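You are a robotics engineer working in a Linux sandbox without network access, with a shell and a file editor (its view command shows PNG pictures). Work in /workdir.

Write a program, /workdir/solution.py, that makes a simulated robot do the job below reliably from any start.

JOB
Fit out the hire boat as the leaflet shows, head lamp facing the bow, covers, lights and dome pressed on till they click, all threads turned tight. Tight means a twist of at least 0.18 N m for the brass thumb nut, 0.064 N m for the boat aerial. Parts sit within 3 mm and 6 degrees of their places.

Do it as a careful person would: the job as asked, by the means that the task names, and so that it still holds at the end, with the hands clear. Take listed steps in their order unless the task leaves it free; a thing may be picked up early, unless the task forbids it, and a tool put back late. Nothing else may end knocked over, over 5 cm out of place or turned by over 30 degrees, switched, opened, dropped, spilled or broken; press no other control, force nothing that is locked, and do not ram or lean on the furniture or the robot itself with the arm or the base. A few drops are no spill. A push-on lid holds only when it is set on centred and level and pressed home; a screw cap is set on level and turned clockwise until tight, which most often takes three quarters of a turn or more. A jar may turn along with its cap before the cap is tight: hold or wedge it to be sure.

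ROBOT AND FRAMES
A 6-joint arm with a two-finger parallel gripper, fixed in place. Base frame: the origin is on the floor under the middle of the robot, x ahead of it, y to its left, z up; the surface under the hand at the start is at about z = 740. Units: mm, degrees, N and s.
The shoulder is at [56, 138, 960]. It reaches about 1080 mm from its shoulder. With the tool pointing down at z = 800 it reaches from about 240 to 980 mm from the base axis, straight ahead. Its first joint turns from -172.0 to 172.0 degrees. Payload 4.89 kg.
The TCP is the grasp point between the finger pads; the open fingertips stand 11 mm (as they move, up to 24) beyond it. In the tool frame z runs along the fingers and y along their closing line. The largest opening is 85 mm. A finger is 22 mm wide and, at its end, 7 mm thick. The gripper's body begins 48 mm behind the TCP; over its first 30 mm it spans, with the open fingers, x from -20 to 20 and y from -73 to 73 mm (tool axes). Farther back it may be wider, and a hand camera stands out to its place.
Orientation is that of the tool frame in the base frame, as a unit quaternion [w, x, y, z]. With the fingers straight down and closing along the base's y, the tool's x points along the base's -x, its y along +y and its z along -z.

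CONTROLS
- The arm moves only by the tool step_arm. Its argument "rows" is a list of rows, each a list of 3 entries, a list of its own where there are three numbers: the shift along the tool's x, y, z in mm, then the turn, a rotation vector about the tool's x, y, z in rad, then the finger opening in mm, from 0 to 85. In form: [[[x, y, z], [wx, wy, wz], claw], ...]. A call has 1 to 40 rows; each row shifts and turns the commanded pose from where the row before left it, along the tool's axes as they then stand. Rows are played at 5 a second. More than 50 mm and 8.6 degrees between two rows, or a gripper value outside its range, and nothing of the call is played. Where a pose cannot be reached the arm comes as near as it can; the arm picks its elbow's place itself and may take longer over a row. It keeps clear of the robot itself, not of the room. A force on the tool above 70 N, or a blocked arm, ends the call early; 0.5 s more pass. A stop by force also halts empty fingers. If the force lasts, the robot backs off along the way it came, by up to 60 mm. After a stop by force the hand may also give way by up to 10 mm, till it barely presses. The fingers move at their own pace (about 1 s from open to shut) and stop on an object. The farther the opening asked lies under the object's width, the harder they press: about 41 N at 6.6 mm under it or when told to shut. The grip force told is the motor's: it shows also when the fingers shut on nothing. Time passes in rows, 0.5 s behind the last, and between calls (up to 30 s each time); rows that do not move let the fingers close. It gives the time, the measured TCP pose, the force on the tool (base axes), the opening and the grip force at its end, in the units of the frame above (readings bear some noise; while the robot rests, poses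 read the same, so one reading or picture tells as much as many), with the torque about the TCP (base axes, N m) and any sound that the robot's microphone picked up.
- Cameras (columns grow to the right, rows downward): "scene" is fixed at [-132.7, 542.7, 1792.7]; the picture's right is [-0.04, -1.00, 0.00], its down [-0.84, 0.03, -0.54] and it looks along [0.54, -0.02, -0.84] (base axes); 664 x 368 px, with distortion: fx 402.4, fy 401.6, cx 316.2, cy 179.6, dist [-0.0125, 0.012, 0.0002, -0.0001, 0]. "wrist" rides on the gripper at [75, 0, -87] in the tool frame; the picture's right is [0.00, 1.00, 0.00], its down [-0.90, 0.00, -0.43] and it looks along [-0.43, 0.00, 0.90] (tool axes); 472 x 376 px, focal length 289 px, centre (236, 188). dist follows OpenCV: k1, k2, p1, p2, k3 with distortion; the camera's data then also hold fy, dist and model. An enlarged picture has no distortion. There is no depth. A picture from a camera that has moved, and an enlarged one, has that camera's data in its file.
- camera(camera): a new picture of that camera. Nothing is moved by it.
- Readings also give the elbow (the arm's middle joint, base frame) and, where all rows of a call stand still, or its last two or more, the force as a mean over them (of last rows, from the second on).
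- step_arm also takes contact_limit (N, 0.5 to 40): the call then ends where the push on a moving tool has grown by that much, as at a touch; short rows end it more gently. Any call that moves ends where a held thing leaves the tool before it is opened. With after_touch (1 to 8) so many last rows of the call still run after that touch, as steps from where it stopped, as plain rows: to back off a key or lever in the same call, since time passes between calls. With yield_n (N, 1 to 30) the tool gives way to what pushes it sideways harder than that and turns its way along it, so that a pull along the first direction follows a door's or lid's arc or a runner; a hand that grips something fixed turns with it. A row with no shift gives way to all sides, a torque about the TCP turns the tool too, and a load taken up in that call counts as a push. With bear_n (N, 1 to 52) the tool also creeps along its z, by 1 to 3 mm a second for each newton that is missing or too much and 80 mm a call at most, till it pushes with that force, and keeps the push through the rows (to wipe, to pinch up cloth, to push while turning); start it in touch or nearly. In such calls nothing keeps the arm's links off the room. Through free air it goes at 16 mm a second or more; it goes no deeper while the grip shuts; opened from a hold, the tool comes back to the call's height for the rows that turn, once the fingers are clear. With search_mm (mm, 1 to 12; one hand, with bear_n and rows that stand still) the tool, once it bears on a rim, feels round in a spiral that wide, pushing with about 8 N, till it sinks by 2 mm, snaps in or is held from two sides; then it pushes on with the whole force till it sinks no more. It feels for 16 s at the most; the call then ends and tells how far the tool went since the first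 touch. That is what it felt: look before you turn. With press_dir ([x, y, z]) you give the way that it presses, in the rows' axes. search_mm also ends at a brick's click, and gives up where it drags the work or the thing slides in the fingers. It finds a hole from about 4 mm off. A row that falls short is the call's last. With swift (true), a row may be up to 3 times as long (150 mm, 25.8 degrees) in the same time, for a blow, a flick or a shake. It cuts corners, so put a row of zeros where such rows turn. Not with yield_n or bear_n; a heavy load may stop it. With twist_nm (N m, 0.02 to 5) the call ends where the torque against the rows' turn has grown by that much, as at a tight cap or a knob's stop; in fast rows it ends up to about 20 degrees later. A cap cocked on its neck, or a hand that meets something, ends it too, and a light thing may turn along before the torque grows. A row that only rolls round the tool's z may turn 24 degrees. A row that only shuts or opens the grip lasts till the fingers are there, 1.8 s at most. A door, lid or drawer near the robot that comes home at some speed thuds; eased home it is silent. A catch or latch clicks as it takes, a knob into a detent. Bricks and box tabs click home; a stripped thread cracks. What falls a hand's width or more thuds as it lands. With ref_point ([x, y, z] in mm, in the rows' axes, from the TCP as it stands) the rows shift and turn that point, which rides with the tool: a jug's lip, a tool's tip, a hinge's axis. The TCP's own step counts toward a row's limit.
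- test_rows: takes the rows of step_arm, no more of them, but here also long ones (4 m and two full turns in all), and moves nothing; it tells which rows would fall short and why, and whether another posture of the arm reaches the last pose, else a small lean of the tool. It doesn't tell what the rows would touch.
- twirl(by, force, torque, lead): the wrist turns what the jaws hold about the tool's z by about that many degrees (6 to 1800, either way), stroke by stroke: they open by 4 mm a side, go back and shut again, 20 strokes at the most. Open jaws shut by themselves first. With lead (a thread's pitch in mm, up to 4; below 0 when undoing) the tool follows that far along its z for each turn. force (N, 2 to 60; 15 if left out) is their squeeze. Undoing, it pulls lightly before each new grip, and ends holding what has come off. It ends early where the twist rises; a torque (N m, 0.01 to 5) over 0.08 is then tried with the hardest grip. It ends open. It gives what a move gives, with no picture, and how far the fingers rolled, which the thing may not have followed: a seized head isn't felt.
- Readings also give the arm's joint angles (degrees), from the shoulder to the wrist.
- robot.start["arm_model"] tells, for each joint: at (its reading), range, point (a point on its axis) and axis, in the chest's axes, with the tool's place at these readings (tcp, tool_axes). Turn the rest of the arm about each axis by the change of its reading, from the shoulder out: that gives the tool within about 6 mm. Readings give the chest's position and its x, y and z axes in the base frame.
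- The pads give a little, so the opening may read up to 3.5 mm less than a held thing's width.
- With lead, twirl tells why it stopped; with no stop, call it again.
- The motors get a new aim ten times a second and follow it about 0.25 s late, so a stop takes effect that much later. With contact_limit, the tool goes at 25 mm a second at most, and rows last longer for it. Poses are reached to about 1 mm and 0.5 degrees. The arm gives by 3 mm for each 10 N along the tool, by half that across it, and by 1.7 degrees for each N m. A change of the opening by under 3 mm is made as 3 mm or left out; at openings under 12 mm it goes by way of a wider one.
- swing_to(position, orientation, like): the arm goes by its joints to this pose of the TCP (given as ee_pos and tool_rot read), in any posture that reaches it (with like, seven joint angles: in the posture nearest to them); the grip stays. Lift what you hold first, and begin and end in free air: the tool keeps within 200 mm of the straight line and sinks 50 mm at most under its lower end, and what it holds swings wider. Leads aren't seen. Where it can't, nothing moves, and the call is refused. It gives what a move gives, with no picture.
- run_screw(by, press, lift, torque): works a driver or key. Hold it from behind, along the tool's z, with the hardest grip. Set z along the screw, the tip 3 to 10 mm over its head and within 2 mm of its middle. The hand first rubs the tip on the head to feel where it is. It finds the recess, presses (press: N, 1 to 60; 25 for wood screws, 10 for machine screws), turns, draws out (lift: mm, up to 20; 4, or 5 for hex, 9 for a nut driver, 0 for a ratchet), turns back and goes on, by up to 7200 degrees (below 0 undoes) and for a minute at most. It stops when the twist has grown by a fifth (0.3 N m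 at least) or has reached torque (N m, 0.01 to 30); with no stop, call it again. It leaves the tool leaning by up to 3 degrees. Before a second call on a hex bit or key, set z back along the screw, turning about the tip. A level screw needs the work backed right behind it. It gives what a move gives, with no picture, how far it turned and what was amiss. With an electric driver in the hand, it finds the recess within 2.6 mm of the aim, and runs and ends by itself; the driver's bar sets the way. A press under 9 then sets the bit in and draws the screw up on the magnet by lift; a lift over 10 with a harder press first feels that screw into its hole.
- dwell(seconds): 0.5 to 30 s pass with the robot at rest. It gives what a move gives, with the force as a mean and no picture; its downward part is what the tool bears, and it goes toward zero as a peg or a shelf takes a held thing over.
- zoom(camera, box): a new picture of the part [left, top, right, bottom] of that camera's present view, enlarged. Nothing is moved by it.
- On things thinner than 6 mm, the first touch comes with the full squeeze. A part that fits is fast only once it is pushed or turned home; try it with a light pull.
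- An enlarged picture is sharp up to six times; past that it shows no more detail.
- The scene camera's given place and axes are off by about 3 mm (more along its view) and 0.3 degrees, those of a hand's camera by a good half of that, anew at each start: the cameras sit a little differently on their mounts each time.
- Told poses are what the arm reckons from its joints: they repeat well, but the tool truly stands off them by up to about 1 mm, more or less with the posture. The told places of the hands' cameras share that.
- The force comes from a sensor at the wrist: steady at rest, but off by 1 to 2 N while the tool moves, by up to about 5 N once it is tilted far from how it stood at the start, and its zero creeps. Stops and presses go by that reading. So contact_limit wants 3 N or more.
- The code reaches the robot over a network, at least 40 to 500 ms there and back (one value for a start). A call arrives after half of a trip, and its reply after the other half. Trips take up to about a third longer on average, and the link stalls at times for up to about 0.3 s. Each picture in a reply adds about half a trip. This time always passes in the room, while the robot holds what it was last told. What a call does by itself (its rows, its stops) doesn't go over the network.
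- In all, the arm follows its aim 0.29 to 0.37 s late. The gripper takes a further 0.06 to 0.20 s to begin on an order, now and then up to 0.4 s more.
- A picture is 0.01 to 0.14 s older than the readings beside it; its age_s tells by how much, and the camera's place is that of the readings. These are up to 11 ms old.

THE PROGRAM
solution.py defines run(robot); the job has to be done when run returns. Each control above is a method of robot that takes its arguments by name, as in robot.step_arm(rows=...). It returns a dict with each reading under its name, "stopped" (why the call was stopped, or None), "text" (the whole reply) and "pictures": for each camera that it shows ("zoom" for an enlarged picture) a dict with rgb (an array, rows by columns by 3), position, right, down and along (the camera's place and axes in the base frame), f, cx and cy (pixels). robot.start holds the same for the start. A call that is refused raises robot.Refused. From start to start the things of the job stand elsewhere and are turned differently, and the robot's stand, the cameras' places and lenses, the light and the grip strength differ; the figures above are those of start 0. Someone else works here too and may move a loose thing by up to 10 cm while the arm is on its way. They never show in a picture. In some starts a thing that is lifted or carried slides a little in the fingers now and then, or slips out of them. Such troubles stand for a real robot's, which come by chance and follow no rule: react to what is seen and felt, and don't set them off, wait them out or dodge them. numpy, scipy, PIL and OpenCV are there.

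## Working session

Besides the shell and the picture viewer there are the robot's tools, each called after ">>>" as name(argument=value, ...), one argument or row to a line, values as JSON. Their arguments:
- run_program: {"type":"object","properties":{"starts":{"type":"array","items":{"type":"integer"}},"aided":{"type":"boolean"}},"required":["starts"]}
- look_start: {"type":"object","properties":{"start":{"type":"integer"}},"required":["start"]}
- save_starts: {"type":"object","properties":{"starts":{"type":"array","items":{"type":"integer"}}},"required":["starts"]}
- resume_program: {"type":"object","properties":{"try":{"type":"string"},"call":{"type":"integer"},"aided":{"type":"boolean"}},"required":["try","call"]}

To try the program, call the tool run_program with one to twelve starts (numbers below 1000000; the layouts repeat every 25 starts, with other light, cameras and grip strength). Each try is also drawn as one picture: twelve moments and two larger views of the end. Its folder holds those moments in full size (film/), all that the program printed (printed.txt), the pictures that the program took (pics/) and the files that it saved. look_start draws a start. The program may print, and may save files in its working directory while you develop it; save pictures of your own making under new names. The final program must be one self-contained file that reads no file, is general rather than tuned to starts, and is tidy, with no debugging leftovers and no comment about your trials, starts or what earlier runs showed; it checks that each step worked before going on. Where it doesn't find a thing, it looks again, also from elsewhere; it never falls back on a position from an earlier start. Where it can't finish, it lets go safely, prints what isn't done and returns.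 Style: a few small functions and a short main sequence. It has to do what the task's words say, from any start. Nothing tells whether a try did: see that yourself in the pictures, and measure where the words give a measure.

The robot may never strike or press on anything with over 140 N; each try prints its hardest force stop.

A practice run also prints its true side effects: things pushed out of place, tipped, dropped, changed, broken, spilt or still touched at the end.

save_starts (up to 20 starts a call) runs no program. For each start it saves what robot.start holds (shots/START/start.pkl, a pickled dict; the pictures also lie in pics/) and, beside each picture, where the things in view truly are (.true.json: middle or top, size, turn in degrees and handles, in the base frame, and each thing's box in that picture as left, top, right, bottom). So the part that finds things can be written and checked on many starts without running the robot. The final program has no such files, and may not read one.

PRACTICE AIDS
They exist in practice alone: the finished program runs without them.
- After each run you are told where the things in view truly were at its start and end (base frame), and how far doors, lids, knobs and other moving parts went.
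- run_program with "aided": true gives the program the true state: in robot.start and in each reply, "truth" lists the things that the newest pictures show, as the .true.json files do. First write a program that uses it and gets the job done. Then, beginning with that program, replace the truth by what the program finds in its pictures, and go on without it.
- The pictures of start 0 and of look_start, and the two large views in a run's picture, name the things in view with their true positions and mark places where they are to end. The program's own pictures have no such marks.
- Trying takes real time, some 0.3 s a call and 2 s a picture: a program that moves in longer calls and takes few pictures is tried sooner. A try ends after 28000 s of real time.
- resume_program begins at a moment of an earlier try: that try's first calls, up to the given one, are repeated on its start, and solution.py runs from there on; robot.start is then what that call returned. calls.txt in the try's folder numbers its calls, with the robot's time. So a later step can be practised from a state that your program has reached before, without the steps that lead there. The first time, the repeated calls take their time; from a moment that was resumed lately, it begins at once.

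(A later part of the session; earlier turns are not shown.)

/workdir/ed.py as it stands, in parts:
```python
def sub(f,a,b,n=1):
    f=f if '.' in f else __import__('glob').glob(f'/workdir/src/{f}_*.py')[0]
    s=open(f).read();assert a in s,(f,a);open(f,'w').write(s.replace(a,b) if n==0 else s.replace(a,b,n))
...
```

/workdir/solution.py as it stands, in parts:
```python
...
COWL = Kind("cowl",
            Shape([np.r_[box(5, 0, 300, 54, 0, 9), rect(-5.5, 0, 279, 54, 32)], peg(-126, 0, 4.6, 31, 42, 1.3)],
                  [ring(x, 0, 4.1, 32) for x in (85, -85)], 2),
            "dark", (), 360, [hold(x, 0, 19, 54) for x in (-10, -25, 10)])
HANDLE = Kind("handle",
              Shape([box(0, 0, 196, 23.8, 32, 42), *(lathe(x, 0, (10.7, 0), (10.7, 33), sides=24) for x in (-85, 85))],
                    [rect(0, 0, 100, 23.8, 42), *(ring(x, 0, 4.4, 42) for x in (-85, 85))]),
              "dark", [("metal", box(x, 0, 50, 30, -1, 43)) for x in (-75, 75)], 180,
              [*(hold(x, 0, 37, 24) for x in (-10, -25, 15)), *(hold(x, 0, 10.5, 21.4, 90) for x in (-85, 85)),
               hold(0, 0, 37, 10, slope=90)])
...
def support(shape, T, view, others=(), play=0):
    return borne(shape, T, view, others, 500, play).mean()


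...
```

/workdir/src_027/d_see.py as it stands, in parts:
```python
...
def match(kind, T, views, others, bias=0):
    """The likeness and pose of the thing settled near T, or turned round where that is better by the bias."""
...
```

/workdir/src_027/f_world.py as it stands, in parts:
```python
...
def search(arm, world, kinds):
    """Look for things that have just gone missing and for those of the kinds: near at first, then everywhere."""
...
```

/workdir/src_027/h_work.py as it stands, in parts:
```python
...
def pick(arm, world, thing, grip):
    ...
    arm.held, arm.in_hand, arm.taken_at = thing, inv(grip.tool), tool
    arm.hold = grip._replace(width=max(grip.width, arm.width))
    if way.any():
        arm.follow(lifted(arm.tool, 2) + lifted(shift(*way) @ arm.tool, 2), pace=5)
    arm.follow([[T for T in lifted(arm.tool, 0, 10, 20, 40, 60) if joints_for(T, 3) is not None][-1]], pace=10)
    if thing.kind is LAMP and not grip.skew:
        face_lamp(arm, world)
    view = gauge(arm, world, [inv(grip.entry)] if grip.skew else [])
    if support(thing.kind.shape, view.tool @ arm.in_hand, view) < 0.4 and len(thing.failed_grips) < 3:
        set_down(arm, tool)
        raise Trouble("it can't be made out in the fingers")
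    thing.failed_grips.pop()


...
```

View /workdir/tmp/a.png

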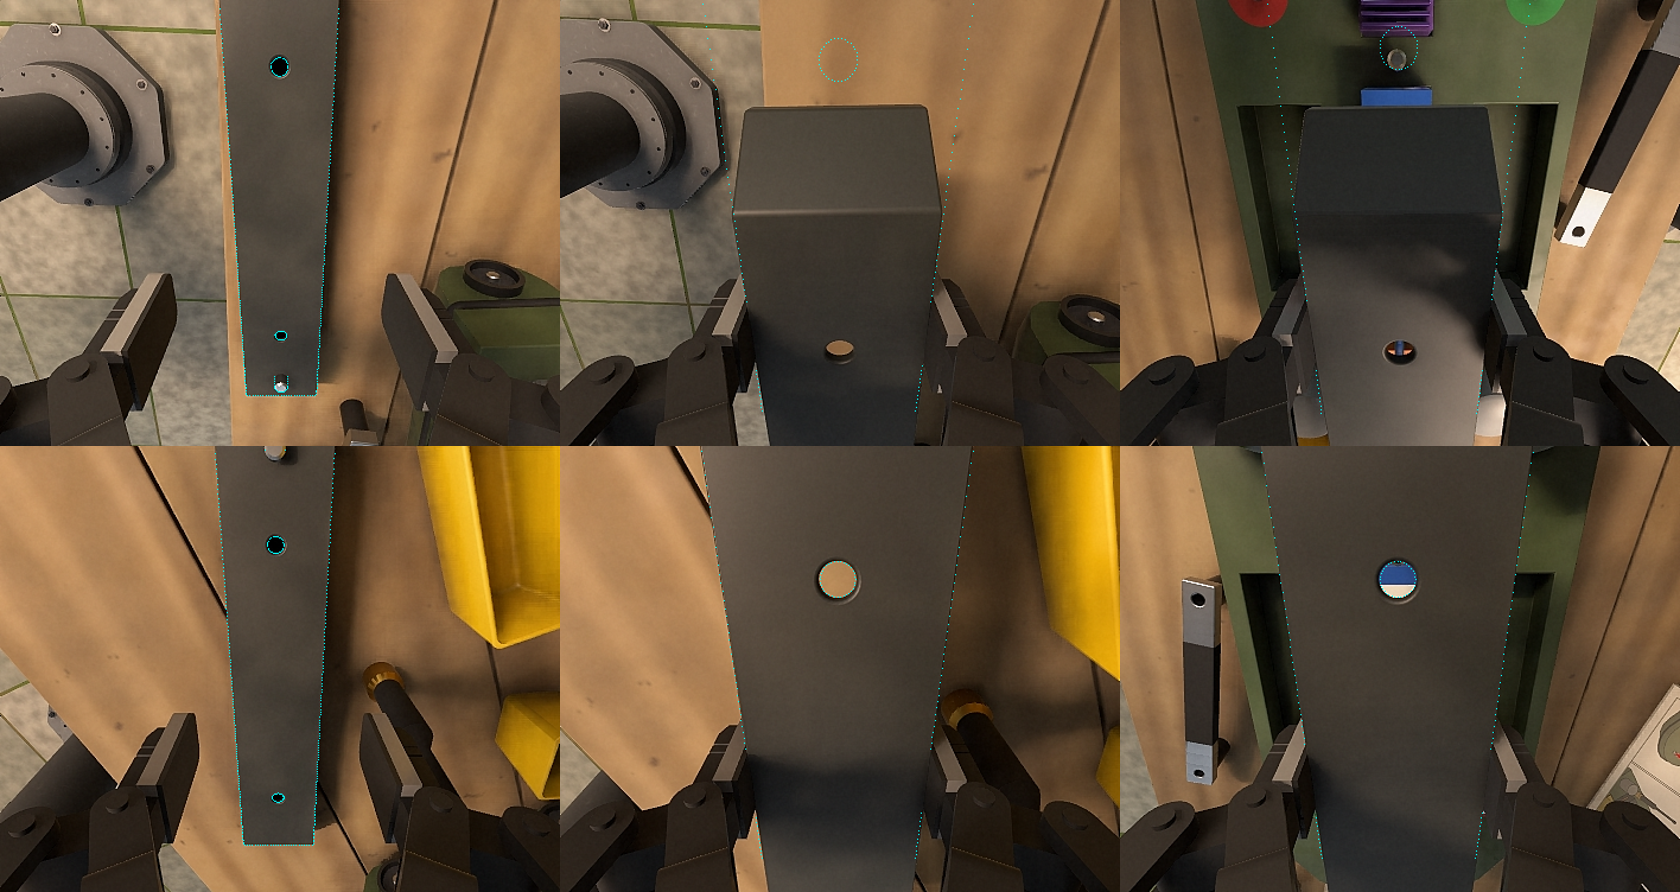

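```bash
cd /workdir; sed -n 305,322p runs/027_start135/calls.txt | cut -c1-220; ls runs/027_start135 runs/027_start135/dat | head -20; cat dbg.py | head -120
```

```text
305 458.5 s step_arm
306 459.6 s dwell
307 459.6 s camera
308 463.3 s step_arm
309 464.4 s dwell
310 464.5 s camera
311 464.6 s camera
312 466.1 s step_arm
313 469.0 s step_arm
314 469.9 s step_arm
315 471.9 s step_arm
316 473.8 s step_arm
317 474.8 s dwell
318 474.9 s camera
319 482.2 s step_arm
320 483.2 s dwell
321 483.3 s camera
322 483.5 s camera
runs/027_start135:
calls.txt
ck
dat
film
film.png
log.txt
ov
pics
printed.txt
solution.py

runs/027_start135/dat:
0041_see.pkl
0048_see.pkl
0055_hand.pkl
0059_hand.pkl
0060_hull.pkl
0063_hand.pkl
0064_hull.pkl
# development only: logging, overlays, checkpoints
import pickle,time,traceback,os
_persist=persist
def do_step(arm,world,step): return _persist(arm,world,step.kind.name,fit_part,step)
def persist(arm,world,name,work,*d):
    if d: return do_step(arm,world,*d)
    os.makedirs('ck',exist_ok=True);pickle.dump((arm.correction,arm.opening,world.hull,world.card,world.area,world.ground,[(t.pose,t.seat,t.last_seen) for t in world.things]),open('ck/tow.pkl','wb'));log('== step tow begins after call',N[0],'overreach',round(overreach(world.hull)))
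    return _persist(arm,world,name,work)
np.set_printoptions(precision=1,suppress=True,linewidth=200)
LOG=open('log.txt','w',buffering=1);N=[0];T0=time.time();CUR={}
def log(*a): print(f'[{N[0]}]',*a,file=LOG)
STD=('clock','ee_pos','tool_rot','contact_force','torque:','gripper_','joint','elbow','chest')
class Spy:
    def __init__(s,r): s.r=r;s.start=r.start;s.Refused=r.Refused
    def __getattr__(s,n):
        def f(**k):
            N[0]+=1;rep=getattr(s.r,n)(**k);CUR['clock']=rep.get('clock') or CUR.get('clock')
            if rep.get('truth') is not None and n in('camera','zoom'): CUR['truth']=rep['truth']
            if n in('camera','zoom'): return rep
            CUR['w']=(CUR.get('w',[])+[rep['gripper_width']])[-3:]
            o={a:b for a,b in k.items() if a!='rows'};ex=[l for l in rep['text'].split('\n') if not l.startswith(STD+('mean force','stops so far')) and l.strip()]
            if 'press_dir' in o: del o['press_dir']
            if (o and n!='dwell' and (rep['stopped'] or list(o)!=['contact_limit'] or CUR.get('tool') is not None)) or ex or rep['stopped']:
                z=f"dz={rep['ee_pos'][2]-CUR['tool'][2,3]:.1f}" if CUR.get('tool') is not None else ''
                log('   ',n,o,z,'F',rep['contact_force'],'M',rep['torque'],'w',rep['gripper_width'],'|',rep['stopped'] and rep['stopped'].replace('the force on the tool changed by as much as was asked; the commanded pose now lies on the row','CONTACT@').split('@')[0],'|',' / '.join(l for l in ex if not (rep['stopped'] and rep['stopped'] in l))[:400])
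            return rep
        return f
def overlay(name,v,items):
    im=np.ascontiguousarray(v.rgb[...,::-1]).astype(np.uint8)
    for sh,T,oth in items:
        for a in v.edges(sh,T,oth,700)[1].round().astype(int): im[a[1],a[0]]=(255,255,0)
    os.makedirs('ov',exist_ok=True);cv2.imwrite(f'ov/{N[0]:04d}_{name}.png',im)
def keep(name,v,*a):
    os.makedirs('dat',exist_ok=True);p=dict(rgb=v.rgb.astype(np.uint8),position=v.told[:3,3],right=v.told[:3,0],down=v.told[:3,1],along=v.told[:3,2],f=v.focal,cx=v.centre[0]+.5,cy=v.centre[1]+.5)
    pickle.dump((p,inv(v.told)@v.camera,*a),open(f'dat/{N[0]:04d}_{name}.pkl','wb'))
def wrapf(name,after=None,before=None):
    f=globals()[name]
    def g(*a,**k):
        b=before(*a,**k) if before else None
        try: r=f(*a,**k)
        except Trouble as e:
            if name!='do_step' and not hasattr(e,'x'): e.x=1;log(' !!',name,e,'w',CUR.get('w'))
            raise
        if after: after(r,b,*a,**k)
        return r
    globals()[name]=g
_look=Arm.look
def look(s,*a,**k): CUR['view']=_look(s,*a,**k);return CUR['view']
Arm.look=look
def a_gauge(r,b,arm,world,*also):
    v=CUR['view'];k=arm.held.kind;P=shift(0,0,fingertip(arm.width)-8);d=between(P,arm.in_hand@inv(b)@P);su=support(k.shape,v.tool@arm.in_hand,v)
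    if also or abs(d).max()>.8 or su<.6: log('  gauge'+'*'*len(also),d,f'sup {su:.2f} w {arm.width}')
    overlay('hand',v,[(k.shape,v.tool@arm.in_hand,())]);keep('hand',v,k.name,b,arm.in_hand,arm.width,bool(also))
wrapf('gauge',a_gauge,lambda arm,*a:arm.in_hand)
def a_lamp(r,b,arm,world): log('  lamp flipped' if abs(between(b,arm.in_hand)).max()>90 else '  lamp kept',round(support(Shape(LENSES),CUR['view'].tool@arm.in_hand,CUR['view']),2))
wrapf('face_lamp',a_lamp,lambda arm,w:arm.in_hand)
def cls(T): return 'up' if T[2,2]>.9 else 'top' if T[2,2]<-.9 else ('x' if abs(T[2,0])>.7 else 'y')
NAMES={'hopper':'bait hopper','power pack':'boat power pack','green light':'green side','red light':'red side'}
def truly(t,c):
    tr=[x for x in CUR.get('truth') or [] if NAMES.get(t.kind.name,t.kind.name) in x['name']]
    if not tr: return ''
    x=min(tr,key=lambda x:norm(c-x['centre']));return f"true d{norm(c-x['centre']):.0f} tilt{x['tilt']}"
def pk(v): return (dict(rgb=v.rgb.astype(np.uint8),position=v.told[:3,3],right=v.told[:3,0],down=v.told[:3,1],along=v.told[:3,2],f=v.focal,cx=v.centre[0]+.5,cy=v.centre[1]+.5),inv(v.told)@v.camera)
_lie=lie_of
def lie_of(kind,views,area,others):
    T=_lie(kind,views,area,others);CUR['lie']=(len(views),-1 if T is None else likeness(kind,T,views,others)[0])
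    os.makedirs('dat',exist_ok=True);pickle.dump((kind.name,[pk(v) for v in views],area,T),open(f'dat/{N[0]:04d}_lie.pkl','wb'));return T
def a_exam(r,b,arm,world,t,guess):
    g=moved(guess,t.shape.middle)
    if t.pose is None: log('  examine',t.kind.name,'NOT THERE',g,'n%d like %.2f'%CUR['lie'],truly(t,g))
    else: c=moved(t.pose,t.shape.middle);log('  examine',t.kind.name,cls(t.pose),f'off {norm(c-g):.0f}','n%d like %.2f'%CUR['lie'],truly(t,c),'vouched'*bool(t.vouched))
wrapf('examine',a_exam)
wrapf('towing',lambda r,b,w:r.any() and log('  towing',r,[t.kind.name for t in in_the_way(w,r)]))
wrapf('tow',lambda r,b,arm,w:log('  towed',between(b,w.hull)),lambda arm,w:w.hull)
wrapf('move_aside',None,lambda arm,w,t,g,r:log('  aside',t.kind.name,g and f'lean {lean(t.pose@g.entry):.0f} skew {g.skew}'))
wrapf('drag',lambda r,b,arm,world,t:log('  dragged'))
wrapf('seated',lambda r,b,*a:None if r and N[0]-b<3 else log('  seated?',r,N[0]-b),lambda *a:N[0])
def a_search(r,b,arm,world,k):
    if N[0]>b: log('  searched',N[0]-b,'calls; missing',[t.kind.name for t in world.missing()])
wrapf('search',a_search,lambda *a:N[0])
def a_rel(r,b,arm,world,*a):
    v=CUR['view'];o=world.bodies([BOAT])+[(s,v.tool@T) for s,T in arm.load()]
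    d=between(b,world.hull);su=support(HULL_TOP,world.hull,v,o)
    if abs(d).max()>.6 or su<.65: log('  hull',d,f'sup {su:.2f}')
    keep('hull',v,world.hull);overlay('hull',v,[(HULL_TOP,world.hull,o)])
wrapf('relocate',a_rel,lambda arm,world,*a:world.hull)
def a_conf(r,b,arm,world,t):
    v=CUR['view'];(abs(between(b,t.pose)).max()>3) and log('  confirm',between(b,t.pose),f'like {likeness(t.kind,t.pose,[v],world.bodies([t]))[0]:.2f}');overlay('see',v,[(t.kind.shape,t.pose,())]);keep('see',v,t.kind.name,t.pose)
wrapf('confirm',a_conf,lambda arm,world,t:t.pose)
def a_plan(r,b,arm,world,step):
    t,g,rot=r;CUR['tool']=None;log(f'{t.kind.name} {cls(t.pose)} at',t.pose[:3,3].round(),'drag' if g is None else ('mount' if rot is None else 'haul' if rot is t.pose else 'right')+f' tilt {lean(g.tool):.0f} w {g.width} cost {g.cost} skew {g.skew}',f'clock {CUR.get("clock")} real {time.time()-T0:.0f}')
    os.makedirs('ck',exist_ok=True);pickle.dump((arm.correction,arm.opening,world.hull,world.card,world.area,world.ground,[(t.pose,t.seat,t.last_seen) for t in world.things]),open(f'ck/p{N[0]}.pkl','wb'))
    if g is not None and CUR.pop('arm_drop',0): CUR['drop']=RNG.uniform(*DROP[1:])
wrapf('plan',a_plan)
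def a_chk(r,b,arm,world):
    v=CUR['view'];d=between(b[0],world.hull);su=support(HULL_TOP,world.hull,v,world.bodies([BOAT]))
    if N[0]==b[1] or abs(d).max()>3 or su<.68: log('  overview',d[[0,1,5]],f'sup {su:.2f}',N[0]-b[1]);keep('over',v,world.hull)
wrapf('check_hull',a_chk,lambda arm,world:(world.hull,N[0]))
wrapf('lower',None,lambda arm,tool,*a:CUR.update(tool=tool))
wrapf('survey',lambda r,b,arm,world:log('survey missing',[t.kind.name for t in world.missing()]))
wrapf('pick');wrapf('park')
def save(arm,world,step):
    os.makedirs('ck',exist_ok=True);i=STEPS.index(step)
    pickle.dump((arm.correction,arm.opening,world.hull,world.card,world.area,world.ground,[(t.pose,t.seat,t.last_seen) for t in world.things]),open(f'ck/{i}.pkl','wb'));log('== step',i,'begins after call',N[0]);CUR['drop']=None;CUR['arm_drop']=RNG.random()<DROP[0];CUR['lost']=0;CUR['t0']=time.time()
wrapf('do_step',None,save)
import random
RNG=random.Random()
_follow=Arm.follow
def follow(s,poses,pace=48,**o):
    if not s.held: CUR['carried']=0
    if s.held and CUR.get('drop') and not o:
        rows=[];last=s.tool;k=None
        for t in poses:
            d=between(last,t);c=max(1,math.ceil(max(norm(d[:3])/pace,norm(d[3:])/8.4)))
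            for j in range(c):
                st=between(nudge(d*j/c),nudge(d*(j+1)/c));CUR['carried']+=norm(st[:3])
                if k is None and CUR['carried']>CUR['drop']: k=len(rows)
                rows.append([st[:3].tolist(),np.radians(st[3:]).tolist(),0. if k is None else min(85.,s.width+30)])
            last=t
        if k is not None and k<37:
```

```bash
cd /workdir; python3 - <<'P'
import glob,re,collections,numpy as np
S=collections.defaultdict(list)
for f in sorted(glob.glob('runs/02[4-7]_start*/log.txt')+glob.glob('runs/01[6-9]_start*/log.txt')):
    kind=None;first=False
    for l in open(f):
        m=re.match(r'\[\s*(\d+)\]\s+([a-z ]+?) (up|side|down|lying|\w+) at \[',l)
        if m: kind=m[2];first=True
        m=re.search(r'gauge\*.*sup ([0-9.]+)',l)
        if m and kind: S[kind].append((float(m[1]),f.split('/')[1],l.split(']')[0]))
for k,v in S.items():
    v.sort(); a=np.array([x[0] for x in v])
    print(k,len(v),np.percentile(a,[5,25,50]).round(2),[ (x[0],x[1][:3]+x[1][9:],x[2]) for x in v[:5]])
P
```

```text
power pack 178 [0.91 0.94 0.96] [(0.34, '02670', '[192'), (0.79, '019109', '[78'), (0.82, '01753', '[83'), (0.86, '027128', '[78'), (0.88, '01628', '[88')]
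speed controller 77 [0.86 0.92 0.93] [(0.81, '01626', '[151'), (0.84, '027132', '[136'), (0.85, '027131', '[146'), (0.86, '02641', '[171'), (0.86, '02670', '[287')]
radio receiver 92 [0.81 0.86 0.89] [(0.73, '02638', '[223'), (0.76, '027127', '[159'), (0.79, '01755', '[122'), (0.8, '01630', '[200'), (0.8, '01883', '[145')]
drive motor 151 [0.84 0.89 0.92] [(0.81, '027132', '[379'), (0.82, '01753', '[201'), (0.82, '01753', '[227'), (0.82, '01876', '[217'), (0.82, '02642', '[556')]
motor cover 144 [0.69 0.74 0.79] [(0.58, '02637', '[242'), (0.62, '01753', '[260'), (0.65, '02637', '[273'), (0.65, '027127', '[264'), (0.66, '01756', '[221')]
cowl 69 [0.84 0.89 0.91] [(0.49, '027135', '[318'), (0.74, '02641', '[421'), (0.83, '02646', '[411'), (0.84, '01753', '[329'), (0.85, '01756', '[289')]
handle 69 [0.84 0.89 0.9 ] [(0.8, '027130', '[549'), (0.81, '01625', '[740'), (0.82, '02637', '[344'), (0.83, '01631', '[888'), (0.85, '01631', '[919')]
thumb nut 142 [0.91 0.94 0.96] [(0.85, '02637', '[408'), (0.87, '027130', '[617'), (0.89, '027127', '[438'), (0.9, '01753', '[395'), (0.9, '01753', '[427')]
aerial 70 [0.8  0.83 0.85] [(0.61, '01625', '[970'), (0.73, '01756', '[832'), (0.77, '02670', '[690'), (0.8, '01630', '[1134'), (0.8, '01880', '[546')]
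hopper 158 [0.68 0.77 0.82] [(0.55, '01753', '[542'), (0.6, '027128', '[666'), (0.62, '01628', '[718'), (0.62, '01878', '[558'), (0.62, '019103', '[547')]
head lamp 134 [0.83 0.89 0.92] [(0.73, '02670', '[805'), (0.77, '01758', '[589'), (0.78, '02646', '[712'), (0.79, '01626', '[775'), (0.8, '027126', '[628')]
green light 173 [0.89 0.93 0.95] [(0.52, '026148', '[812'), (0.68, '019102', '[921'), (0.87, '01753', '[641'), (0.88, '01625', '[1520'), (0.88, '01630', '[2076')]
red light 172 [0.87 0.93 0.95] [(0.62, '01754', '[641'), (0.69, '01753', '[709'), (0.73, '01629', '[879'), (0.75, '019103', '[724'), (0.75, '027128', '[841')]
dome 69 [0.79 0.84 0.86] [(0.78, '01753', '[809'), (0.78, '02642', '[1170'), (0.79, '02637', '[860'), (0.79, '02646', '[1077'), (0.79, '02646', '[979')]
```

```bash
cd /workdir; python3 - <<'P'
from ed import sub
sub('src/h_work.py','''    if support(thing.kind.shape, view.tool @ arm.in_hand, view) < 0.4 and len(thing.failed_grips) < 3:
''','''    least = 0.65 if thing.kind in (COWL, HANDLE) else 0.4  # their long sides fit wherever they are held
    if support(thing.kind.shape, view.tool @ arm.in_hand, view) < least and len(thing.failed_grips) < 3:
''')
P
./build.sh; python3 - <<'P'
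import ast,re,collections
s=open('/workdir/solution.py').read();t=ast.parse(s)
words=collections.Counter(re.findall(r'[A-Za-z_]\w*',s))
names=[n.name for n in ast.walk(t) if isinstance(n,(ast.FunctionDef,ast.ClassDef))]
names+=[a.asname or a.name for n in ast.walk(t) if isinstance(n,(ast.Import,ast.ImportFrom)) for a in n.names]
names+=[x.id for n in t.body if isinstance(n,ast.Assign) for g in n.targets for x in ast.walk(g) if isinstance(x,ast.Name)]
print('once only:',[n for n in names if words[n]<2])
for f in ast.walk(t):
    if isinstance(f,ast.FunctionDef):
        loads={x.id for x in ast.walk(f) if isinstance(x,ast.Name) and isinstance(x.ctx,ast.Load)}
        st={x.id for x in ast.walk(f) if isinstance(x,ast.Name) and isinstance(x.ctx,ast.Store)}|{a.arg for a in f.args.args}
        u=st-loads-{'_','self'}
        if u: print(f.name,u)
print(max(map(len,s.split('\n'))), [w for w in ('truth','open(','pickle','aided') if w in s])
P
python3 -c "import solution"; cp -r src src_028
```

```text
once only: ['run']
120 []
```

>>> run_program(
  starts=[24,187,188,189,190,191,192,193,194,195,197,198],
  aided=false,
)

```text
start 24: the program ran to its end; ended at 2278 s after 984 calls; force stops 0; side effects: none; picture: runs/028_start24/film.png
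truly, at the start (base frame, mm): hire boat hull middle [654.0, 398.0, 827.0], turned -48.0 degrees; boat power pack middle [1001.0, 138.0, 763.0], turned 123.0 degrees; boat power pack middle [987.0, 57.0, 763.0], turned 136.0 degrees; radio receiver middle [928.0, 258.0, 760.0], turned 42.0 degrees; speed controller middle [895.0, 74.0, 760.0], turned 27.0 degrees; drive motor middle [681.0, 646.0, 764.0], turned 46.0 degrees; drive motor middle [236.0, 567.0, 764.0], turned 165.0 degrees; bait hopper middle [456.0, 657.0, 767.0], turned 43.0 degrees; bait hopper middle [342.0, 722.0, 767.0], turned -44.0 degrees; boat cowl middle [483.0, 334.0, 761.0], turned -47.0 degrees; boat handle middle [642.0, 114.0, 761.0], turned -38.0 degrees; motor cover middle [203.0, 662.0, 760.0], turned 60.0 degrees; motor cover middle [359.0, 502.0, 760.0], turned 131.0 degrees; brass thumb nut middle [873.0, -81.0, 748.0], turned -75.0 degrees; brass thumb nut middle [877.0, 208.0, 748.0], turned 157.0 degrees; red side light middle [1042.0, 300.0, 751.0], turned 52.0 degrees
truly, at the end (base frame, mm): hire boat hull middle [653.0, 397.0, 827.0], turned -47.0 degrees; bait hopper middle [682.0, 467.0, 827.0], turned 133.0 degrees; bait hopper middle [582.0, 372.0, 827.0], turned 133.0 degrees; boat cowl middle [635.0, 416.0, 846.0], turned -47.0 degrees; boat handle middle [632.0, 420.0, 879.0], turned -47.0 degrees; motor cover middle [482.0, 481.0, 845.0], turned 43.0 degrees; motor cover middle [581.0, 574.0, 845.0], turned -170.0 degrees; brass thumb nut middle [574.0, 482.0, 908.0], turned -127.0 degrees; brass thumb nut middle [690.0, 357.0, 908.0], turned 35.0 degrees; red side light middle [767.0, 381.0, 840.0], turned 23.0 degrees; green side light middle [661.0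, 283.0, 840.0], turned 34.0 degrees; head lamp middle [774.0, 267.0, 840.0], turned -47.0 degrees; boat aerial middle [511.0, 550.0, 903.0], turned -150.0 degrees; positioning dome middle [547.0, 511.0, 869.0], turned 40.0 degrees
power pack: the fingers met something

start 187: the program ran to its end; ended at 2035 s after 883 calls; force stops 0; side effects: none; picture: runs/028_start187/film.png
truly, at the start (base frame, mm): hire boat hull middle [562.0, 350.0, 827.0], turned -45.0 degrees; boat power pack middle [991.0, 34.0, 763.0], turned 138.0 degrees; boat power pack middle [587.0, 96.0, 763.0], turned -31.0 degrees; radio receiver middle [922.0, 112.0, 760.0], turned -20.0 degrees; speed controller middle [767.0, -55.0, 760.0], turned 169.0 degrees; drive motor middle [237.0, 428.0, 764.0], turned -34.0 degrees; drive motor middle [209.0, 625.0, 764.0], turned -88.0 degrees; bait hopper middle [396.0, 613.0, 767.0], turned -107.0 degrees; bait hopper middle [491.0, 792.0, 767.0], turned 105.0 degrees; boat cowl middle [365.0, 281.0, 761.0], turned -54.0 degrees; boat handle middle [759.0, 381.0, 761.0], turned -42.0 degrees; motor cover middle [294.0, 513.0, 760.0], turned -2.0 degrees; motor cover middle [90.0, 603.0, 760.0], turned -102.0 degrees; brass thumb nut middle [749.0, 48.0, 748.0], turned -74.0 degrees; brass thumb nut middle [665.0, -18.0, 748.0], turned 7.0 degrees; red side light middle [836.0, -90.0, 751.0], turned -62.0 degrees
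truly, at the end (base frame, mm): hire boat hull middle [559.0, 349.0, 827.0], turned -44.0 degrees; bait hopper middle [490.0, 321.0, 827.0], turned -44.0 degrees; bait hopper middle [586.0, 418.0, 827.0], turned -44.0 degrees; boat cowl middle [540.0, 367.0, 846.0], turned -44.0 degrees; boat handle middle [537.0, 371.0, 879.0], turned 136.0 degrees; motor cover middle [384.0, 425.0, 845.0], turned -106.0 degrees; motor cover middle [479.0, 522.0, 845.0], turned -41.0 degrees; brass thumb nut middle [477.0, 429.0, 908.0], turned -15.0 degrees; brass thumb nut middle [598.0, 310.0, 908.0], turned -99.0 degrees; red side light middle [674.0, 337.0, 839.0], turned -28.0 degrees; green side light middle [573.0, 234.0, 840.0], turned 109.0 degrees; head lamp middle [686.0, 224.0, 840.0], turned -44.0 degrees; boat aerial middle [410.0, 494.0, 903.0], turned -112.0 degrees; positioning dome middle [447.0, 458.0, 869.0], turned 120.0 degrees
red light: something isn't where it was seen

start 188: the program ran to its end; ended at 2207 s after 934 calls; force stops 0; side effects: none; picture: runs/028_start188/film.png
truly, at the start (base frame, mm): hire boat hull middle [663.0, 383.0, 827.0], turned -45.0 degrees; boat power pack middle [919.0, 229.0, 763.0], turned 74.0 degrees; boat power pack middle [1042.0, 133.0, 763.0], turned 39.0 degrees; radio receiver middle [1063.0, 0.0, 760.0], turned -164.0 degrees; speed controller middle [1020.0, 219.0, 760.0], turned 24.0 degrees; drive motor middle [252.0, 482.0, 764.0], turned -103.0 degrees; drive motor middle [275.0, 727.0, 764.0], turned 121.0 degrees; bait hopper middle [498.0, 632.0, 767.0], turned 57.0 degrees; bait hopper middle [408.0, 712.0, 767.0], turned 68.0 degrees; boat cowl middle [441.0, 376.0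, 761.0], turned 131.0 degrees; boat handle middle [636.0, 142.0, 761.0], turned -35.0 degrees; motor cover middle [422.0, 533.0, 760.0], turned -64.0 degrees; motor cover middle [223.0, 566.0, 760.0], turned -66.0 degrees; brass thumb nut middle [832.0, 85.0, 748.0], turned -104.0 degrees; brass thumb nut middle [882.0, 134.0, 748.0], turned -128.0 degrees; red side light middle [846.0, 406.0, 751.0], turned 175.0 degrees
truly, at the end (base frame, mm): hire boat hull middle [664.0, 381.0, 827.0], turned -44.0 degrees; bait hopper middle [690.0, 451.0, 827.0], turned -44.0 degrees; bait hopper middle [595.0, 352.0, 827.0], turned 136.0 degrees; boat cowl middle [647.0, 398.0, 846.0], turned -44.0 degrees; boat handle middle [643.0, 402.0, 879.0], turned 136.0 degrees; motor cover middle [489.0, 456.0, 845.0], turned -34.0 degrees; motor cover middle [584.0, 554.0, 845.0], turned -20.0 degrees; brass thumb nut middle [704.0, 343.0, 908.0], turned 142.0 degrees; brass thumb nut middle [582.0, 461.0, 908.0], turned -67.0 degrees; red side light middle [779.0, 370.0, 840.0], turned 148.0 degrees; green side light middle [679.0, 267.0, 840.0], turned -164.0 degrees; head lamp middle [792.0, 257.0, 840.0], turned -44.0 degrees; boat aerial middle [515.0, 526.0, 903.0], turned -42.0 degrees; positioning dome middle [553.0, 489.0, 869.0], turned -122.0 degrees
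power pack: it lies otherwise than planned for
head lamp: it lies otherwise than planned for

start 189: the program ran to its end; ended at 1839 s after 844 calls; force stops 0; side effects: none; picture: runs/028_start189/film.png
truly, at the start (base frame, mm): hire boat hull middle [595.0, 50.0, 827.0], turned -90.0 degrees; boat power pack middle [762.0, 41.0, 763.0], turned 133.0 degrees; boat power pack middle [707.0, -226.0, 763.0], turned 4.0 degrees; radio receiver middle [513.0, -421.0, 760.0], turned -71.0 degrees; speed controller middle [739.0, -504.0, 760.0], turned -4.0 degrees; drive motor middle [501.0, 515.0, 764.0], turned 114.0 degrees; drive motor middle [794.0, 192.0, 764.0], turned -158.0 degrees; bait hopper middle [677.0, 349.0, 767.0], turned 2.0 degrees; bait hopper middle [707.0, 462.0, 767.0], turned -173.0 degrees; boat cowl middle [440.0, 97.0, 761.0], turned -88.0 degrees; boat handle middle [432.0, -206.0, 761.0], turned 109.0 degrees; motor cover middle [485.0, 326.0, 760.0], turned -99.0 degrees; motor cover middle [415.0, 480.0, 760.0], turned -11.0 degrees; brass thumb nut middle [610.0, -386.0, 748.0], turned -13.0 degrees; brass thumb nut middle [423.0, -365.0, 748.0], turned 31.0 degrees; red side light middle [735.0, -116.0, 751.0], turned -60.0 degrees
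truly, at the end (base frame, mm): hire boat hull middle [594.0, 51.0, 827.0], turned -89.0 degrees; bait hopper middle [663.0, 83.0, 827.0], turned -89.0 degrees; bait hopper middle [525.0, 80.0, 827.0], turned 91.0 degrees; boat cowl middle [595.0, 75.0, 846.0], turned -89.0 degrees; boat handle middle [594.0, 82.0, 879.0], turned -89.0 degrees; motor cover middle [660.0, 230.0, 845.0], turned -25.0 degrees; motor cover middle [524.0, 228.0, 845.0], turned -145.0 degrees; brass thumb nut middle [593.0, 166.0, 908.0], turned -61.0 degrees; brass thumb nut middle [595.0, -4.0, 908.0], turned -57.0 degrees; red side light middle [668.0, -38.0, 840.0], turned -85.0 degrees; green side light middle [524.0, -40.0, 840.0], turned 134.0 degrees; head lamp middle [597.0, -127.0, 840.0], turned -89.0 degrees; boat aerial middle [591.0, 259.0, 903.0], turned -156.0 degrees; positioning dome middle [593.0, 205.0, 869.0], turned -59.0 degrees
green light: the fingers did not close on it

start 190: the program ran to its end; ended at 1682 s after 846 calls; force stops 0; side effects: none; picture: runs/028_start190/film.png
truly, at the start (base frame, mm): hire boat hull middle [600.0, 417.0, 827.0], turned -40.0 degrees; boat power pack middle [895.0, 34.0, 763.0], turned -8.0 degrees; boat power pack middle [757.0, 160.0, 763.0], turned 31.0 degrees; radio receiver middle [885.0, 268.0, 760.0], turned 118.0 degrees; speed controller middle [827.0, -1.0, 760.0], turned 176.0 degrees; drive motor middle [393.0, 629.0, 764.0], turned 70.0 degrees; drive motor middle [270.0, 704.0, 764.0], turned -80.0 degrees; bait hopper middle [573.0, 700.0, 767.0], turned 139.0 degrees; bait hopper middle [422.0, 760.0, 767.0], turned -159.0 degrees; boat cowl middle [363.0, 383.0, 761.0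], turned -53.0 degrees; boat handle middle [572.0, 108.0, 761.0], turned -45.0 degrees; motor cover middle [312.0, 568.0, 760.0], turned 133.0 degrees; motor cover middle [42.0, 635.0, 760.0], turned 60.0 degrees; brass thumb nut middle [978.0, 196.0, 748.0], turned 36.0 degrees; brass thumb nut middle [569.0, 188.0, 748.0], turned 91.0 degrees; red side light middle [1028.0, 155.0, 751.0], turned 162.0 degrees
truly, at the end (base frame, mm): hire boat hull middle [600.0, 417.0, 827.0], turned -40.0 degrees; bait hopper middle [533.0, 384.0, 827.0], turned -40.0 degrees; bait hopper middle [621.0, 490.0, 827.0], turned 140.0 degrees; boat cowl middle [581.0, 433.0, 846.0], turned -40.0 degrees; boat handle middle [578.0, 436.0, 879.0], turned -40.0 degrees; motor cover middle [506.0, 583.0, 845.0], turned -177.0 degrees; motor cover middle [420.0, 478.0, 845.0], turned 36.0 degrees; brass thumb nut middle [512.0, 490.0, 908.0], turned -65.0 degrees; brass thumb nut middle [643.0, 382.0, 908.0], turned -12.0 degrees; red side light middle [715.0, 415.0, 840.0], turned 8.0 degrees; green side light middle [624.0, 304.0, 840.0], turned 179.0 degrees; head lamp middle [737.0, 304.0, 840.0], turned -39.0 degrees; boat aerial middle [440.0, 549.0, 903.0], turned -42.0 degrees; positioning dome middle [481.0, 516.0, 869.0], turned 111.0 degrees
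speed controller: it lies otherwise than planned for

start 191: the program ran to its end; ended at 2837 s after 1355 calls; force stops 1, the hardest at 70 N; side effects: none; picture: runs/028_start191/film.png
truly, at the start (base frame, mm): hire boat hull middle [668.0, 315.0, 827.0], turned -45.0 degrees; boat power pack middle [859.0, 81.0, 763.0], turned -30.0 degrees; boat power pack middle [951.0, 19.0, 763.0], turned 1.0 degrees; radio receiver middle [846.0, -85.0, 760.0], turned -55.0 degrees; speed controller middle [1025.0, 208.0, 760.0], turned 3.0 degrees; drive motor middle [293.0, 576.0, 764.0], turned -69.0 degrees; drive motor middle [301.0, 497.0, 764.0], turned -110.0 degrees; bait hopper middle [581.0, 652.0, 767.0], turned -33.0 degrees; bait hopper middle [368.0, 674.0, 767.0], turned -26.0 degrees; boat cowl middle [434.0, 280.0, 761.0], turned -49.0 degrees; boat handle middle [604.0, 57.0, 761.0], turned 142.0 degrees; motor cover middle [476.0, 611.0, 760.0], turned 21.0 degrees; motor cover middle [205.0, 509.0, 760.0], turned -73.0 degrees; brass thumb nut middle [794.0, 4.0, 748.0], turned 17.0 degrees; brass thumb nut middle [683.0, 99.0, 748.0], turned 69.0 degrees; red side light middle [1077.0, 142.0, 751.0], turned 11.0 degrees
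truly, at the end (base frame, mm): hire boat hull middle [650.0, 307.0, 827.0], turned -49.0 degrees; bait hopper middle [683.0, 375.0, 827.0], turned -49.0 degrees; bait hopper middle [578.0, 285.0, 827.0], turned 131.0 degrees; boat cowl middle [634.0, 326.0, 846.0], turned -49.0 degrees; boat handle middle [630.0, 330.0, 879.0], turned -49.0 degrees; motor cover middle [584.0, 486.0, 845.0], turned 62.0 degrees; motor cover middle [482.0, 397.0, 845.0], turned -6.0 degrees; brass thumb nut middle [686.0, 266.0, 908.0], turned -107.0 degrees; brass thumb nut middle [574.0, 394.0, 908.0], turned -25.0 degrees; red side light middle [763.0, 286.0, 839.0], turned -173.0 degrees; green side light middle [655.0, 192.0, 839.0], turned 56.0 degrees; head lamp middle [767.0, 173.0, 840.0], turned -49.0 degrees; boat aerial middle [513.0, 464.0, 903.0], turned -89.0 degrees; positioning dome middle [549.0, 424.0, 869.0], turned 134.0 degrees
drive motor: the fingers did not close on it
motor cover: it slipped out of the fingers
motor cover: something isn't where it was seen
thumb nut: it slipped out of the fingers
hopper: it slipped out of the fingers
hopper: it doesn't go in
hopper: it slipped out of the fingers
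head lamp: it lies otherwise than planned for
red light: something isn't where it was seen
red light: it lies otherwise than planned for
red light: it slipped out of the fingers

start 192: the program ran to its end; ended at 2093 s after 1090 calls; force stops 0; side effects: none; picture: runs/028_start192/film.png
truly, at the start (base frame, mm): hire boat hull middle [442.0, 440.0, 827.0], turned -43.0 degrees; boat power pack middle [763.0, 290.0, 763.0], turned -64.0 degrees; boat power pack middle [844.0, 64.0, 763.0], turned 14.0 degrees; radio receiver middle [558.0, 58.0, 760.0], turned 140.0 degrees; speed controller middle [886.0, 136.0, 760.0], turned -71.0 degrees; drive motor middle [615.0, 567.0, 764.0], turned 88.0 degrees; drive motor middle [47.0, 605.0, 764.0], turned -71.0 degrees; bait hopper middle [460.0, 778.0, 767.0], turned 50.0 degrees; bait hopper middle [171.0, 853.0, 767.0], turned -49.0 degrees; boat cowl middle [221.0, 402.0, 761.0], turned 142.0 degrees; boat handle middle [455.0, 189.0, 761.0], turned -54.0 degrees; motor cover middle [109.0, 808.0, 760.0], turned 151.0 degrees; motor cover middle [41.0, 692.0, 760.0], turned -164.0 degrees; brass thumb nut middle [707.0, 179.0, 748.0], turned -145.0 degrees; brass thumb nut middle [567.0, 189.0, 748.0], turned -132.0 degrees; red side light middle [488.0, 598.0, 751.0], turned 131.0 degrees
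truly, at the end (base frame, mm): hire boat hull middle [443.0, 439.0, 827.0], turned -43.0 degrees; bait hopper middle [469.0, 510.0, 827.0], turned 137.0 degrees; bait hopper middle [375.0, 409.0, 827.0], turned 137.0 degrees; boat cowl middle [424.0, 457.0, 846.0], turned -42.0 degrees; boat handle middle [420.0, 460.0, 879.0], turned -43.0 degrees; motor cover middle [266.0, 511.0, 845.0], turned 79.0 degrees; motor cover middle [359.0, 610.0, 845.0], turned -102.0 degrees; brass thumb nut middle [359.0, 518.0, 908.0], turned 176.0 degrees; brass thumb nut middle [483.0, 402.0, 908.0], turned 127.0 degrees; red side light middle [558.0, 431.0, 840.0], turned -68.0 degrees; green side light middle [460.0, 326.0, 840.0], turned 151.0 degrees; head lamp middle [573.0, 318.0, 840.0], turned -43.0 degrees; boat aerial middle [291.0, 581.0, 903.0], turned -16.0 degrees; positioning dome middle [329.0, 545.0, 869.0], turned 74.0 degrees
speed controller: the fingers did not close on it
drive motor: it slipped out of the fingers
drive motor: it slipped out of the fingers
aerial: it slipped out of the fingers
aerial: it slipped out of the fingers
head lamp: it slipped out of the fingers

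start 193: the program ran to its end; ended at 1081 s after 563 calls; force stops 0; side effects: none; picture: runs/028_start193/film.png
truly, at the start (base frame, mm): hire boat hull middle [532.0, 376.0, 827.0], turned -46.0 degrees; boat power pack middle [923.0, 164.0, 763.0], turned -38.0 degrees; boat power pack middle [779.0, 32.0, 763.0], turned -140.0 degrees; radio receiver middle [778.0, 246.0, 760.0], turned 35.0 degrees; speed controller middle [895.0, 242.0, 760.0], turned -51.0 degrees; drive motor middle [153.0, 741.0, 764.0], turned -47.0 degrees; drive motor middle [449.0, 756.0, 764.0], turned -122.0 degrees; bait hopper middle [322.0, 576.0, 767.0], turned 23.0 degrees; bait hopper middle [287.0, 812.0, 767.0], turned -61.0 degrees; boat cowl middle [309.0, 348.0, 761.0], turned -44.0 degrees; boat handle middle [474.0, 135.0, 761.0], turned 144.0 degrees; motor cover middle [102.0, 631.0, 760.0], turned 16.0 degrees; motor cover middle [124.0, 510.0, 760.0], turned 138.0 degrees; brass thumb nut middle [765.0, 138.0, 748.0], turned 91.0 degrees; brass thumb nut middle [625.0, 51.0, 748.0], turned -3.0 degrees; red side light middle [768.0, 396.0, 751.0], turned -2.0 degrees
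truly, at the end (base frame, mm): hire boat hull middle [529.0, 375.0, 827.0], turned -46.0 degrees; bait hopper middle [322.0, 576.0, 767.0], turned 23.0 degrees; bait hopper middle [287.0, 812.0, 767.0], turned -61.0 degrees; boat cowl middle [513.0, 392.0, 846.0], turned -46.0 degrees; boat handle middle [509.0, 397.0, 879.0], turned -46.0 degrees; motor cover middle [454.0, 550.0, 845.0], turned 59.0 degrees; motor cover middle [357.0, 455.0, 845.0], turned 123.0 degrees; brass thumb nut middle [449.0, 458.0, 913.0], turned -150.0 degrees; brass thumb nut middle [568.0, 336.0, 908.0], turned -107.0 degrees; red side light middle [768.0, 396.0, 751.0], turned -2.0 degrees; green side light middle [878.0, 38.0, 751.0], turned 115.0 degrees; head lamp middle [673.0, -60.0, 755.0], turned -113.0 degrees; boat aerial middle [219.0, 620.0, 818.0], turned -11.0 degrees; positioning dome middle [793.0, -125.0, 751.0], turned 61.0 degrees
speed controller: it slipped out of the fingers
drive motor: it slipped out of the fingers
thumb nut: it doesn't get tight
Stopped: it doesn't get tight. Not done: thumb nut, aerial, hopper, hopper, head lamp, green light, red light, dome.

start 194: the program ran to its end; ended at 1773 s after 764 calls; force stops 1, the hardest at 70 N; side effects: none; picture: runs/028_start194/film.png
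truly, at the start (base frame, mm): hire boat hull middle [655.0, -24.0, 827.0], turned 89.0 degrees; boat power pack middle [681.0, -405.0, 763.0], turned 65.0 degrees; boat power pack middle [579.0, -308.0, 763.0], turned 144.0 degrees; radio receiver middle [424.0, -461.0, 760.0], turned 119.0 degrees; speed controller middle [632.0, -617.0, 760.0], turned 81.0 degrees; drive motor middle [488.0, 517.0, 764.0], turned 179.0 degrees; drive motor middle [538.0, 410.0, 764.0], turned 126.0 degrees; bait hopper middle [663.0, 268.0, 767.0], turned -26.0 degrees; bait hopper middle [701.0, 446.0, 767.0], turned 99.0 degrees; boat cowl middle [456.0, 58.0, 761.0], turned -80.0 degrees; boat handle middle [441.0, -276.0, 761.0], turned -88.0 degrees; motor cover middle [395.0, 475.0, 760.0], turned 139.0 degrees; brass thumb nut middle [765.0, -597.0, 748.0], turned 86.0 degrees; brass thumb nut middle [448.0, -141.0, 748.0], turned -157.0 degrees; red side light middle [387.0, -135.0, 751.0], turned -120.0 degrees; green side light middle [530.0, -442.0, 751.0], turned -34.0 degrees
truly, at the end (base frame, mm): hire boat hull middle [656.0, -24.0, 827.0], turned 89.0 degrees; bait hopper middle [725.0, -57.0, 827.0], turned -92.0 degrees; bait hopper middle [587.0, -53.0, 827.0], turned -91.0 degrees; boat cowl middle [657.0, -49.0, 846.0], turned 89.0 degrees; boat handle middle [657.0, -54.0, 879.0], turned 89.0 degrees; motor cover middle [720.0, -204.0, 845.0], turned 140.0 degrees; motor cover middle [584.0, -201.0, 845.0], turned 93.0 degrees; brass thumb nut middle [654.0, -139.0, 908.0], turned -141.0 degrees; brass thumb nut middle [658.0, 31.0, 908.0], turned -51.0 degrees; red side light middle [387.0, -135.0, 751.0], turned -120.0 degrees; green side light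 middle [698.0, 46.0, 836.0], turned 2.0 degrees; head lamp middle [661.0, 154.0, 840.0], turned 89.0 degrees; boat aerial middle [652.0, -232.0, 903.0], turned -26.0 degrees; positioning dome middle [678.0, -314.0, 751.0], turned -163.0 degrees
green light: no click was heard
Stopped: no click was heard. Not done: green light, red light, dome.

start 195: the program ran to its end; ended at 1739 s after 869 calls; force stops 0; side effects: none; picture: runs/028_start195/film.png
truly, at the start (base frame, mm): hire boat hull middle [649.0, 314.0, 827.0], turned -42.0 degrees; boat power pack middle [844.0, 65.0, 763.0], turned -134.0 degrees; boat power pack middle [1044.0, 16.0, 763.0], turned -58.0 degrees; radio receiver middle [936.0, 64.0, 760.0], turned 136.0 degrees; speed controller middle [781.0, -77.0, 760.0], turned 4.0 degrees; drive motor middle [341.0, 499.0, 764.0], turned -42.0 degrees; drive motor middle [259.0, 409.0, 764.0], turned -168.0 degrees; bait hopper middle [501.0, 560.0, 767.0], turned 45.0 degrees; bait hopper middle [573.0, 756.0, 767.0], turned -179.0 degrees; boat cowl middle [452.0, 260.0, 761.0], turned -40.0 degrees; boat handle middle [670.0, 88.0, 761.0], turned -46.0 degrees; motor cover middle [435.0, 633.0, 760.0], turned -158.0 degrees; motor cover middle [232.0, 486.0, 760.0], turned -18.0 degrees; brass thumb nut middle [885.0, -43.0, 748.0], turned -33.0 degrees; brass thumb nut middle [684.0, -4.0, 748.0], turned -32.0 degrees; red side light middle [1039.0, -78.0, 751.0], turned 33.0 degrees
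truly, at the end (base frame, mm): hire boat hull middle [650.0, 313.0, 827.0], turned -41.0 degrees; bait hopper middle [673.0, 384.0, 827.0], turned -41.0 degrees; bait hopper middle [581.0, 281.0, 827.0], turned 139.0 degrees; boat cowl middle [631.0, 329.0, 846.0], turned -41.0 degrees; boat handle middle [628.0, 331.0, 879.0], turned -42.0 degrees; motor cover middle [471.0, 379.0, 845.0], turned 101.0 degrees; motor cover middle [561.0, 481.0, 845.0], turned 30.0 degrees; brass thumb nut middle [564.0, 388.0, 908.0], turned -14.0 degrees; brass thumb nut middle [691.0, 276.0, 908.0], turned -133.0 degrees; red side light middle [765.0, 307.0, 839.0], turned -125.0 degrees; green side light middle [670.0, 199.0, 840.0], turned -146.0 degrees; head lamp middle [784.0, 195.0, 840.0], turned -41.0 degrees; boat aerial middle [494.0, 450.0, 903.0], turned -52.0 degrees; positioning dome middle [533.0, 414.0, 869.0], turned -10.0 degrees

start 197: the program ran to its end; ended at 2523 s after 1119 calls; force stops 0; side effects: none; picture: runs/028_start197/film.png
truly, at the start (base frame, mm): hire boat hull middle [646.0, 332.0, 827.0], turned -41.0 degrees; boat power pack middle [968.0, 96.0, 763.0], turned 132.0 degrees; boat power pack middle [995.0, 178.0, 763.0], turned 141.0 degrees; radio receiver middle [863.0, 169.0, 760.0], turned 45.0 degrees; speed controller middle [792.0, 16.0, 760.0], turned -105.0 degrees; drive motor middle [216.0, 595.0, 764.0], turned -5.0 degrees; drive motor middle [400.0, 647.0, 764.0], turned -132.0 degrees; bait hopper middle [422.0, 545.0, 767.0], turned 54.0 degrees; bait hopper middle [634.0, 662.0, 767.0], turned -39.0 degrees; boat cowl middle [406.0, 334.0, 761.0], turned -44.0 degrees; boat handle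 middle [629.0, 137.0, 761.0], turned -45.0 degrees; motor cover middle [348.0, 727.0, 760.0], turned -164.0 degrees; motor cover middle [287.0, 555.0, 760.0], turned 52.0 degrees; brass thumb nut middle [627.0, 45.0, 748.0], turned 92.0 degrees; brass thumb nut middle [995.0, -67.0, 748.0], turned 105.0 degrees; red side light middle [538.0, 144.0, 751.0], turned 7.0 degrees
truly, at the end (base frame, mm): hire boat hull middle [644.0, 323.0, 827.0], turned -42.0 degrees; bait hopper middle [575.0, 293.0, 827.0], turned 137.0 degrees; bait hopper middle [667.0, 394.0, 827.0], turned 138.0 degrees; boat cowl middle [626.0, 341.0, 846.0], turned -42.0 degrees; boat handle middle [621.0, 344.0, 879.0], turned 138.0 degrees; motor cover middle [557.0, 493.0, 845.0], turned -115.0 degrees; motor cover middle [466.0, 392.0, 845.0], turned 41.0 degrees; brass thumb nut middle [685.0, 287.0, 908.0], turned -175.0 degrees; brass thumb nut middle [559.0, 400.0, 908.0], turned -164.0 degrees; red side light middle [759.0, 317.0, 839.0], turned 82.0 degrees; green side light middle [663.0, 210.0, 839.0], turned -132.0 degrees; head lamp middle [776.0, 204.0, 840.0], turned -42.0 degrees; boat aerial middle [489.0, 463.0, 903.0], turned -12.0 degrees; positioning dome middle [529.0, 427.0, 869.0], turned 80.0 degrees
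power pack: it slipped out of the fingers
power pack: it slipped out of the fingers
speed controller: it slipped out of the fingers
speed controller: it slipped out of the fingers
head lamp: it lies otherwise than planned for

start 198: the program ran to its end; ended at 2159 s after 1052 calls; force stops 0; side effects: none; picture: runs/028_start198/film.png
truly, at the start (base frame, mm): hire boat hull middle [741.0, 520.0, 827.0], turned 51.0 degrees; boat power pack middle [1118.0, 19.0, 763.0], turned 13.0 degrees; boat power pack middle [824.0, 155.0, 763.0], turned 29.0 degrees; radio receiver middle [977.0, 27.0, 760.0], turned -28.0 degrees; speed controller middle [808.0, -69.0, 760.0], turned 138.0 degrees; drive motor middle [385.0, 522.0, 764.0], turned -107.0 degrees; drive motor middle [171.0, 585.0, 764.0], turned -171.0 degrees; bait hopper middle [569.0, 708.0, 767.0], turned -20.0 degrees; bait hopper middle [286.0, 527.0, 767.0], turned 34.0 degrees; boat cowl middle [515.0, 292.0, 761.0], turned 121.0 degrees; boat handle middle [824.0, 12.0, 761.0], turned -37.0 degrees; motor cover middle [249.0, 621.0, 760.0], turned -27.0 degrees; motor cover middle [331.0, 676.0, 760.0], turned -11.0 degrees; brass thumb nut middle [954.0, 211.0, 748.0], turned -76.0 degrees; brass thumb nut middle [1044.0, 71.0, 748.0], turned 167.0 degrees; red side light middle [848.0, 355.0, 751.0], turned -167.0 degrees
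truly, at the end (base frame, mm): hire boat hull middle [593.0, 437.0, 827.0], turned 51.0 degrees; bait hopper middle [626.0, 370.0, 827.0], turned 51.0 degrees; bait hopper middle [520.0, 458.0, 827.0], turned 51.0 degrees; boat cowl middle [577.0, 418.0, 846.0], turned 50.0 degrees; boat handle middle [573.0, 413.0, 879.0], turned 50.0 degrees; motor cover middle [427.0, 343.0, 845.0], turned 160.0 degrees; motor cover middle [532.0, 256.0, 845.0], turned 100.0 degrees; brass thumb nut middle [628.0, 480.0, 908.0], turned 8.0 degrees; brass thumb nut middle [520.0, 348.0, 908.0], turned 134.0 degrees; red side light middle [594.0, 552.0, 840.0], turned 39.0 degrees; green side light middle [706.0, 461.0, 839.0], turned -102.0 degrees; head lamp middle [706.0, 575.0, 840.0], turned 50.0 degrees; boat aerial middle [461.0, 276.0, 903.0], turned -23.0 degrees; positioning dome middle [494.0, 318.0, 869.0], turned 76.0 degrees
thumb nut: the fingers did not close on it
green light: the fingers did not close on it
```

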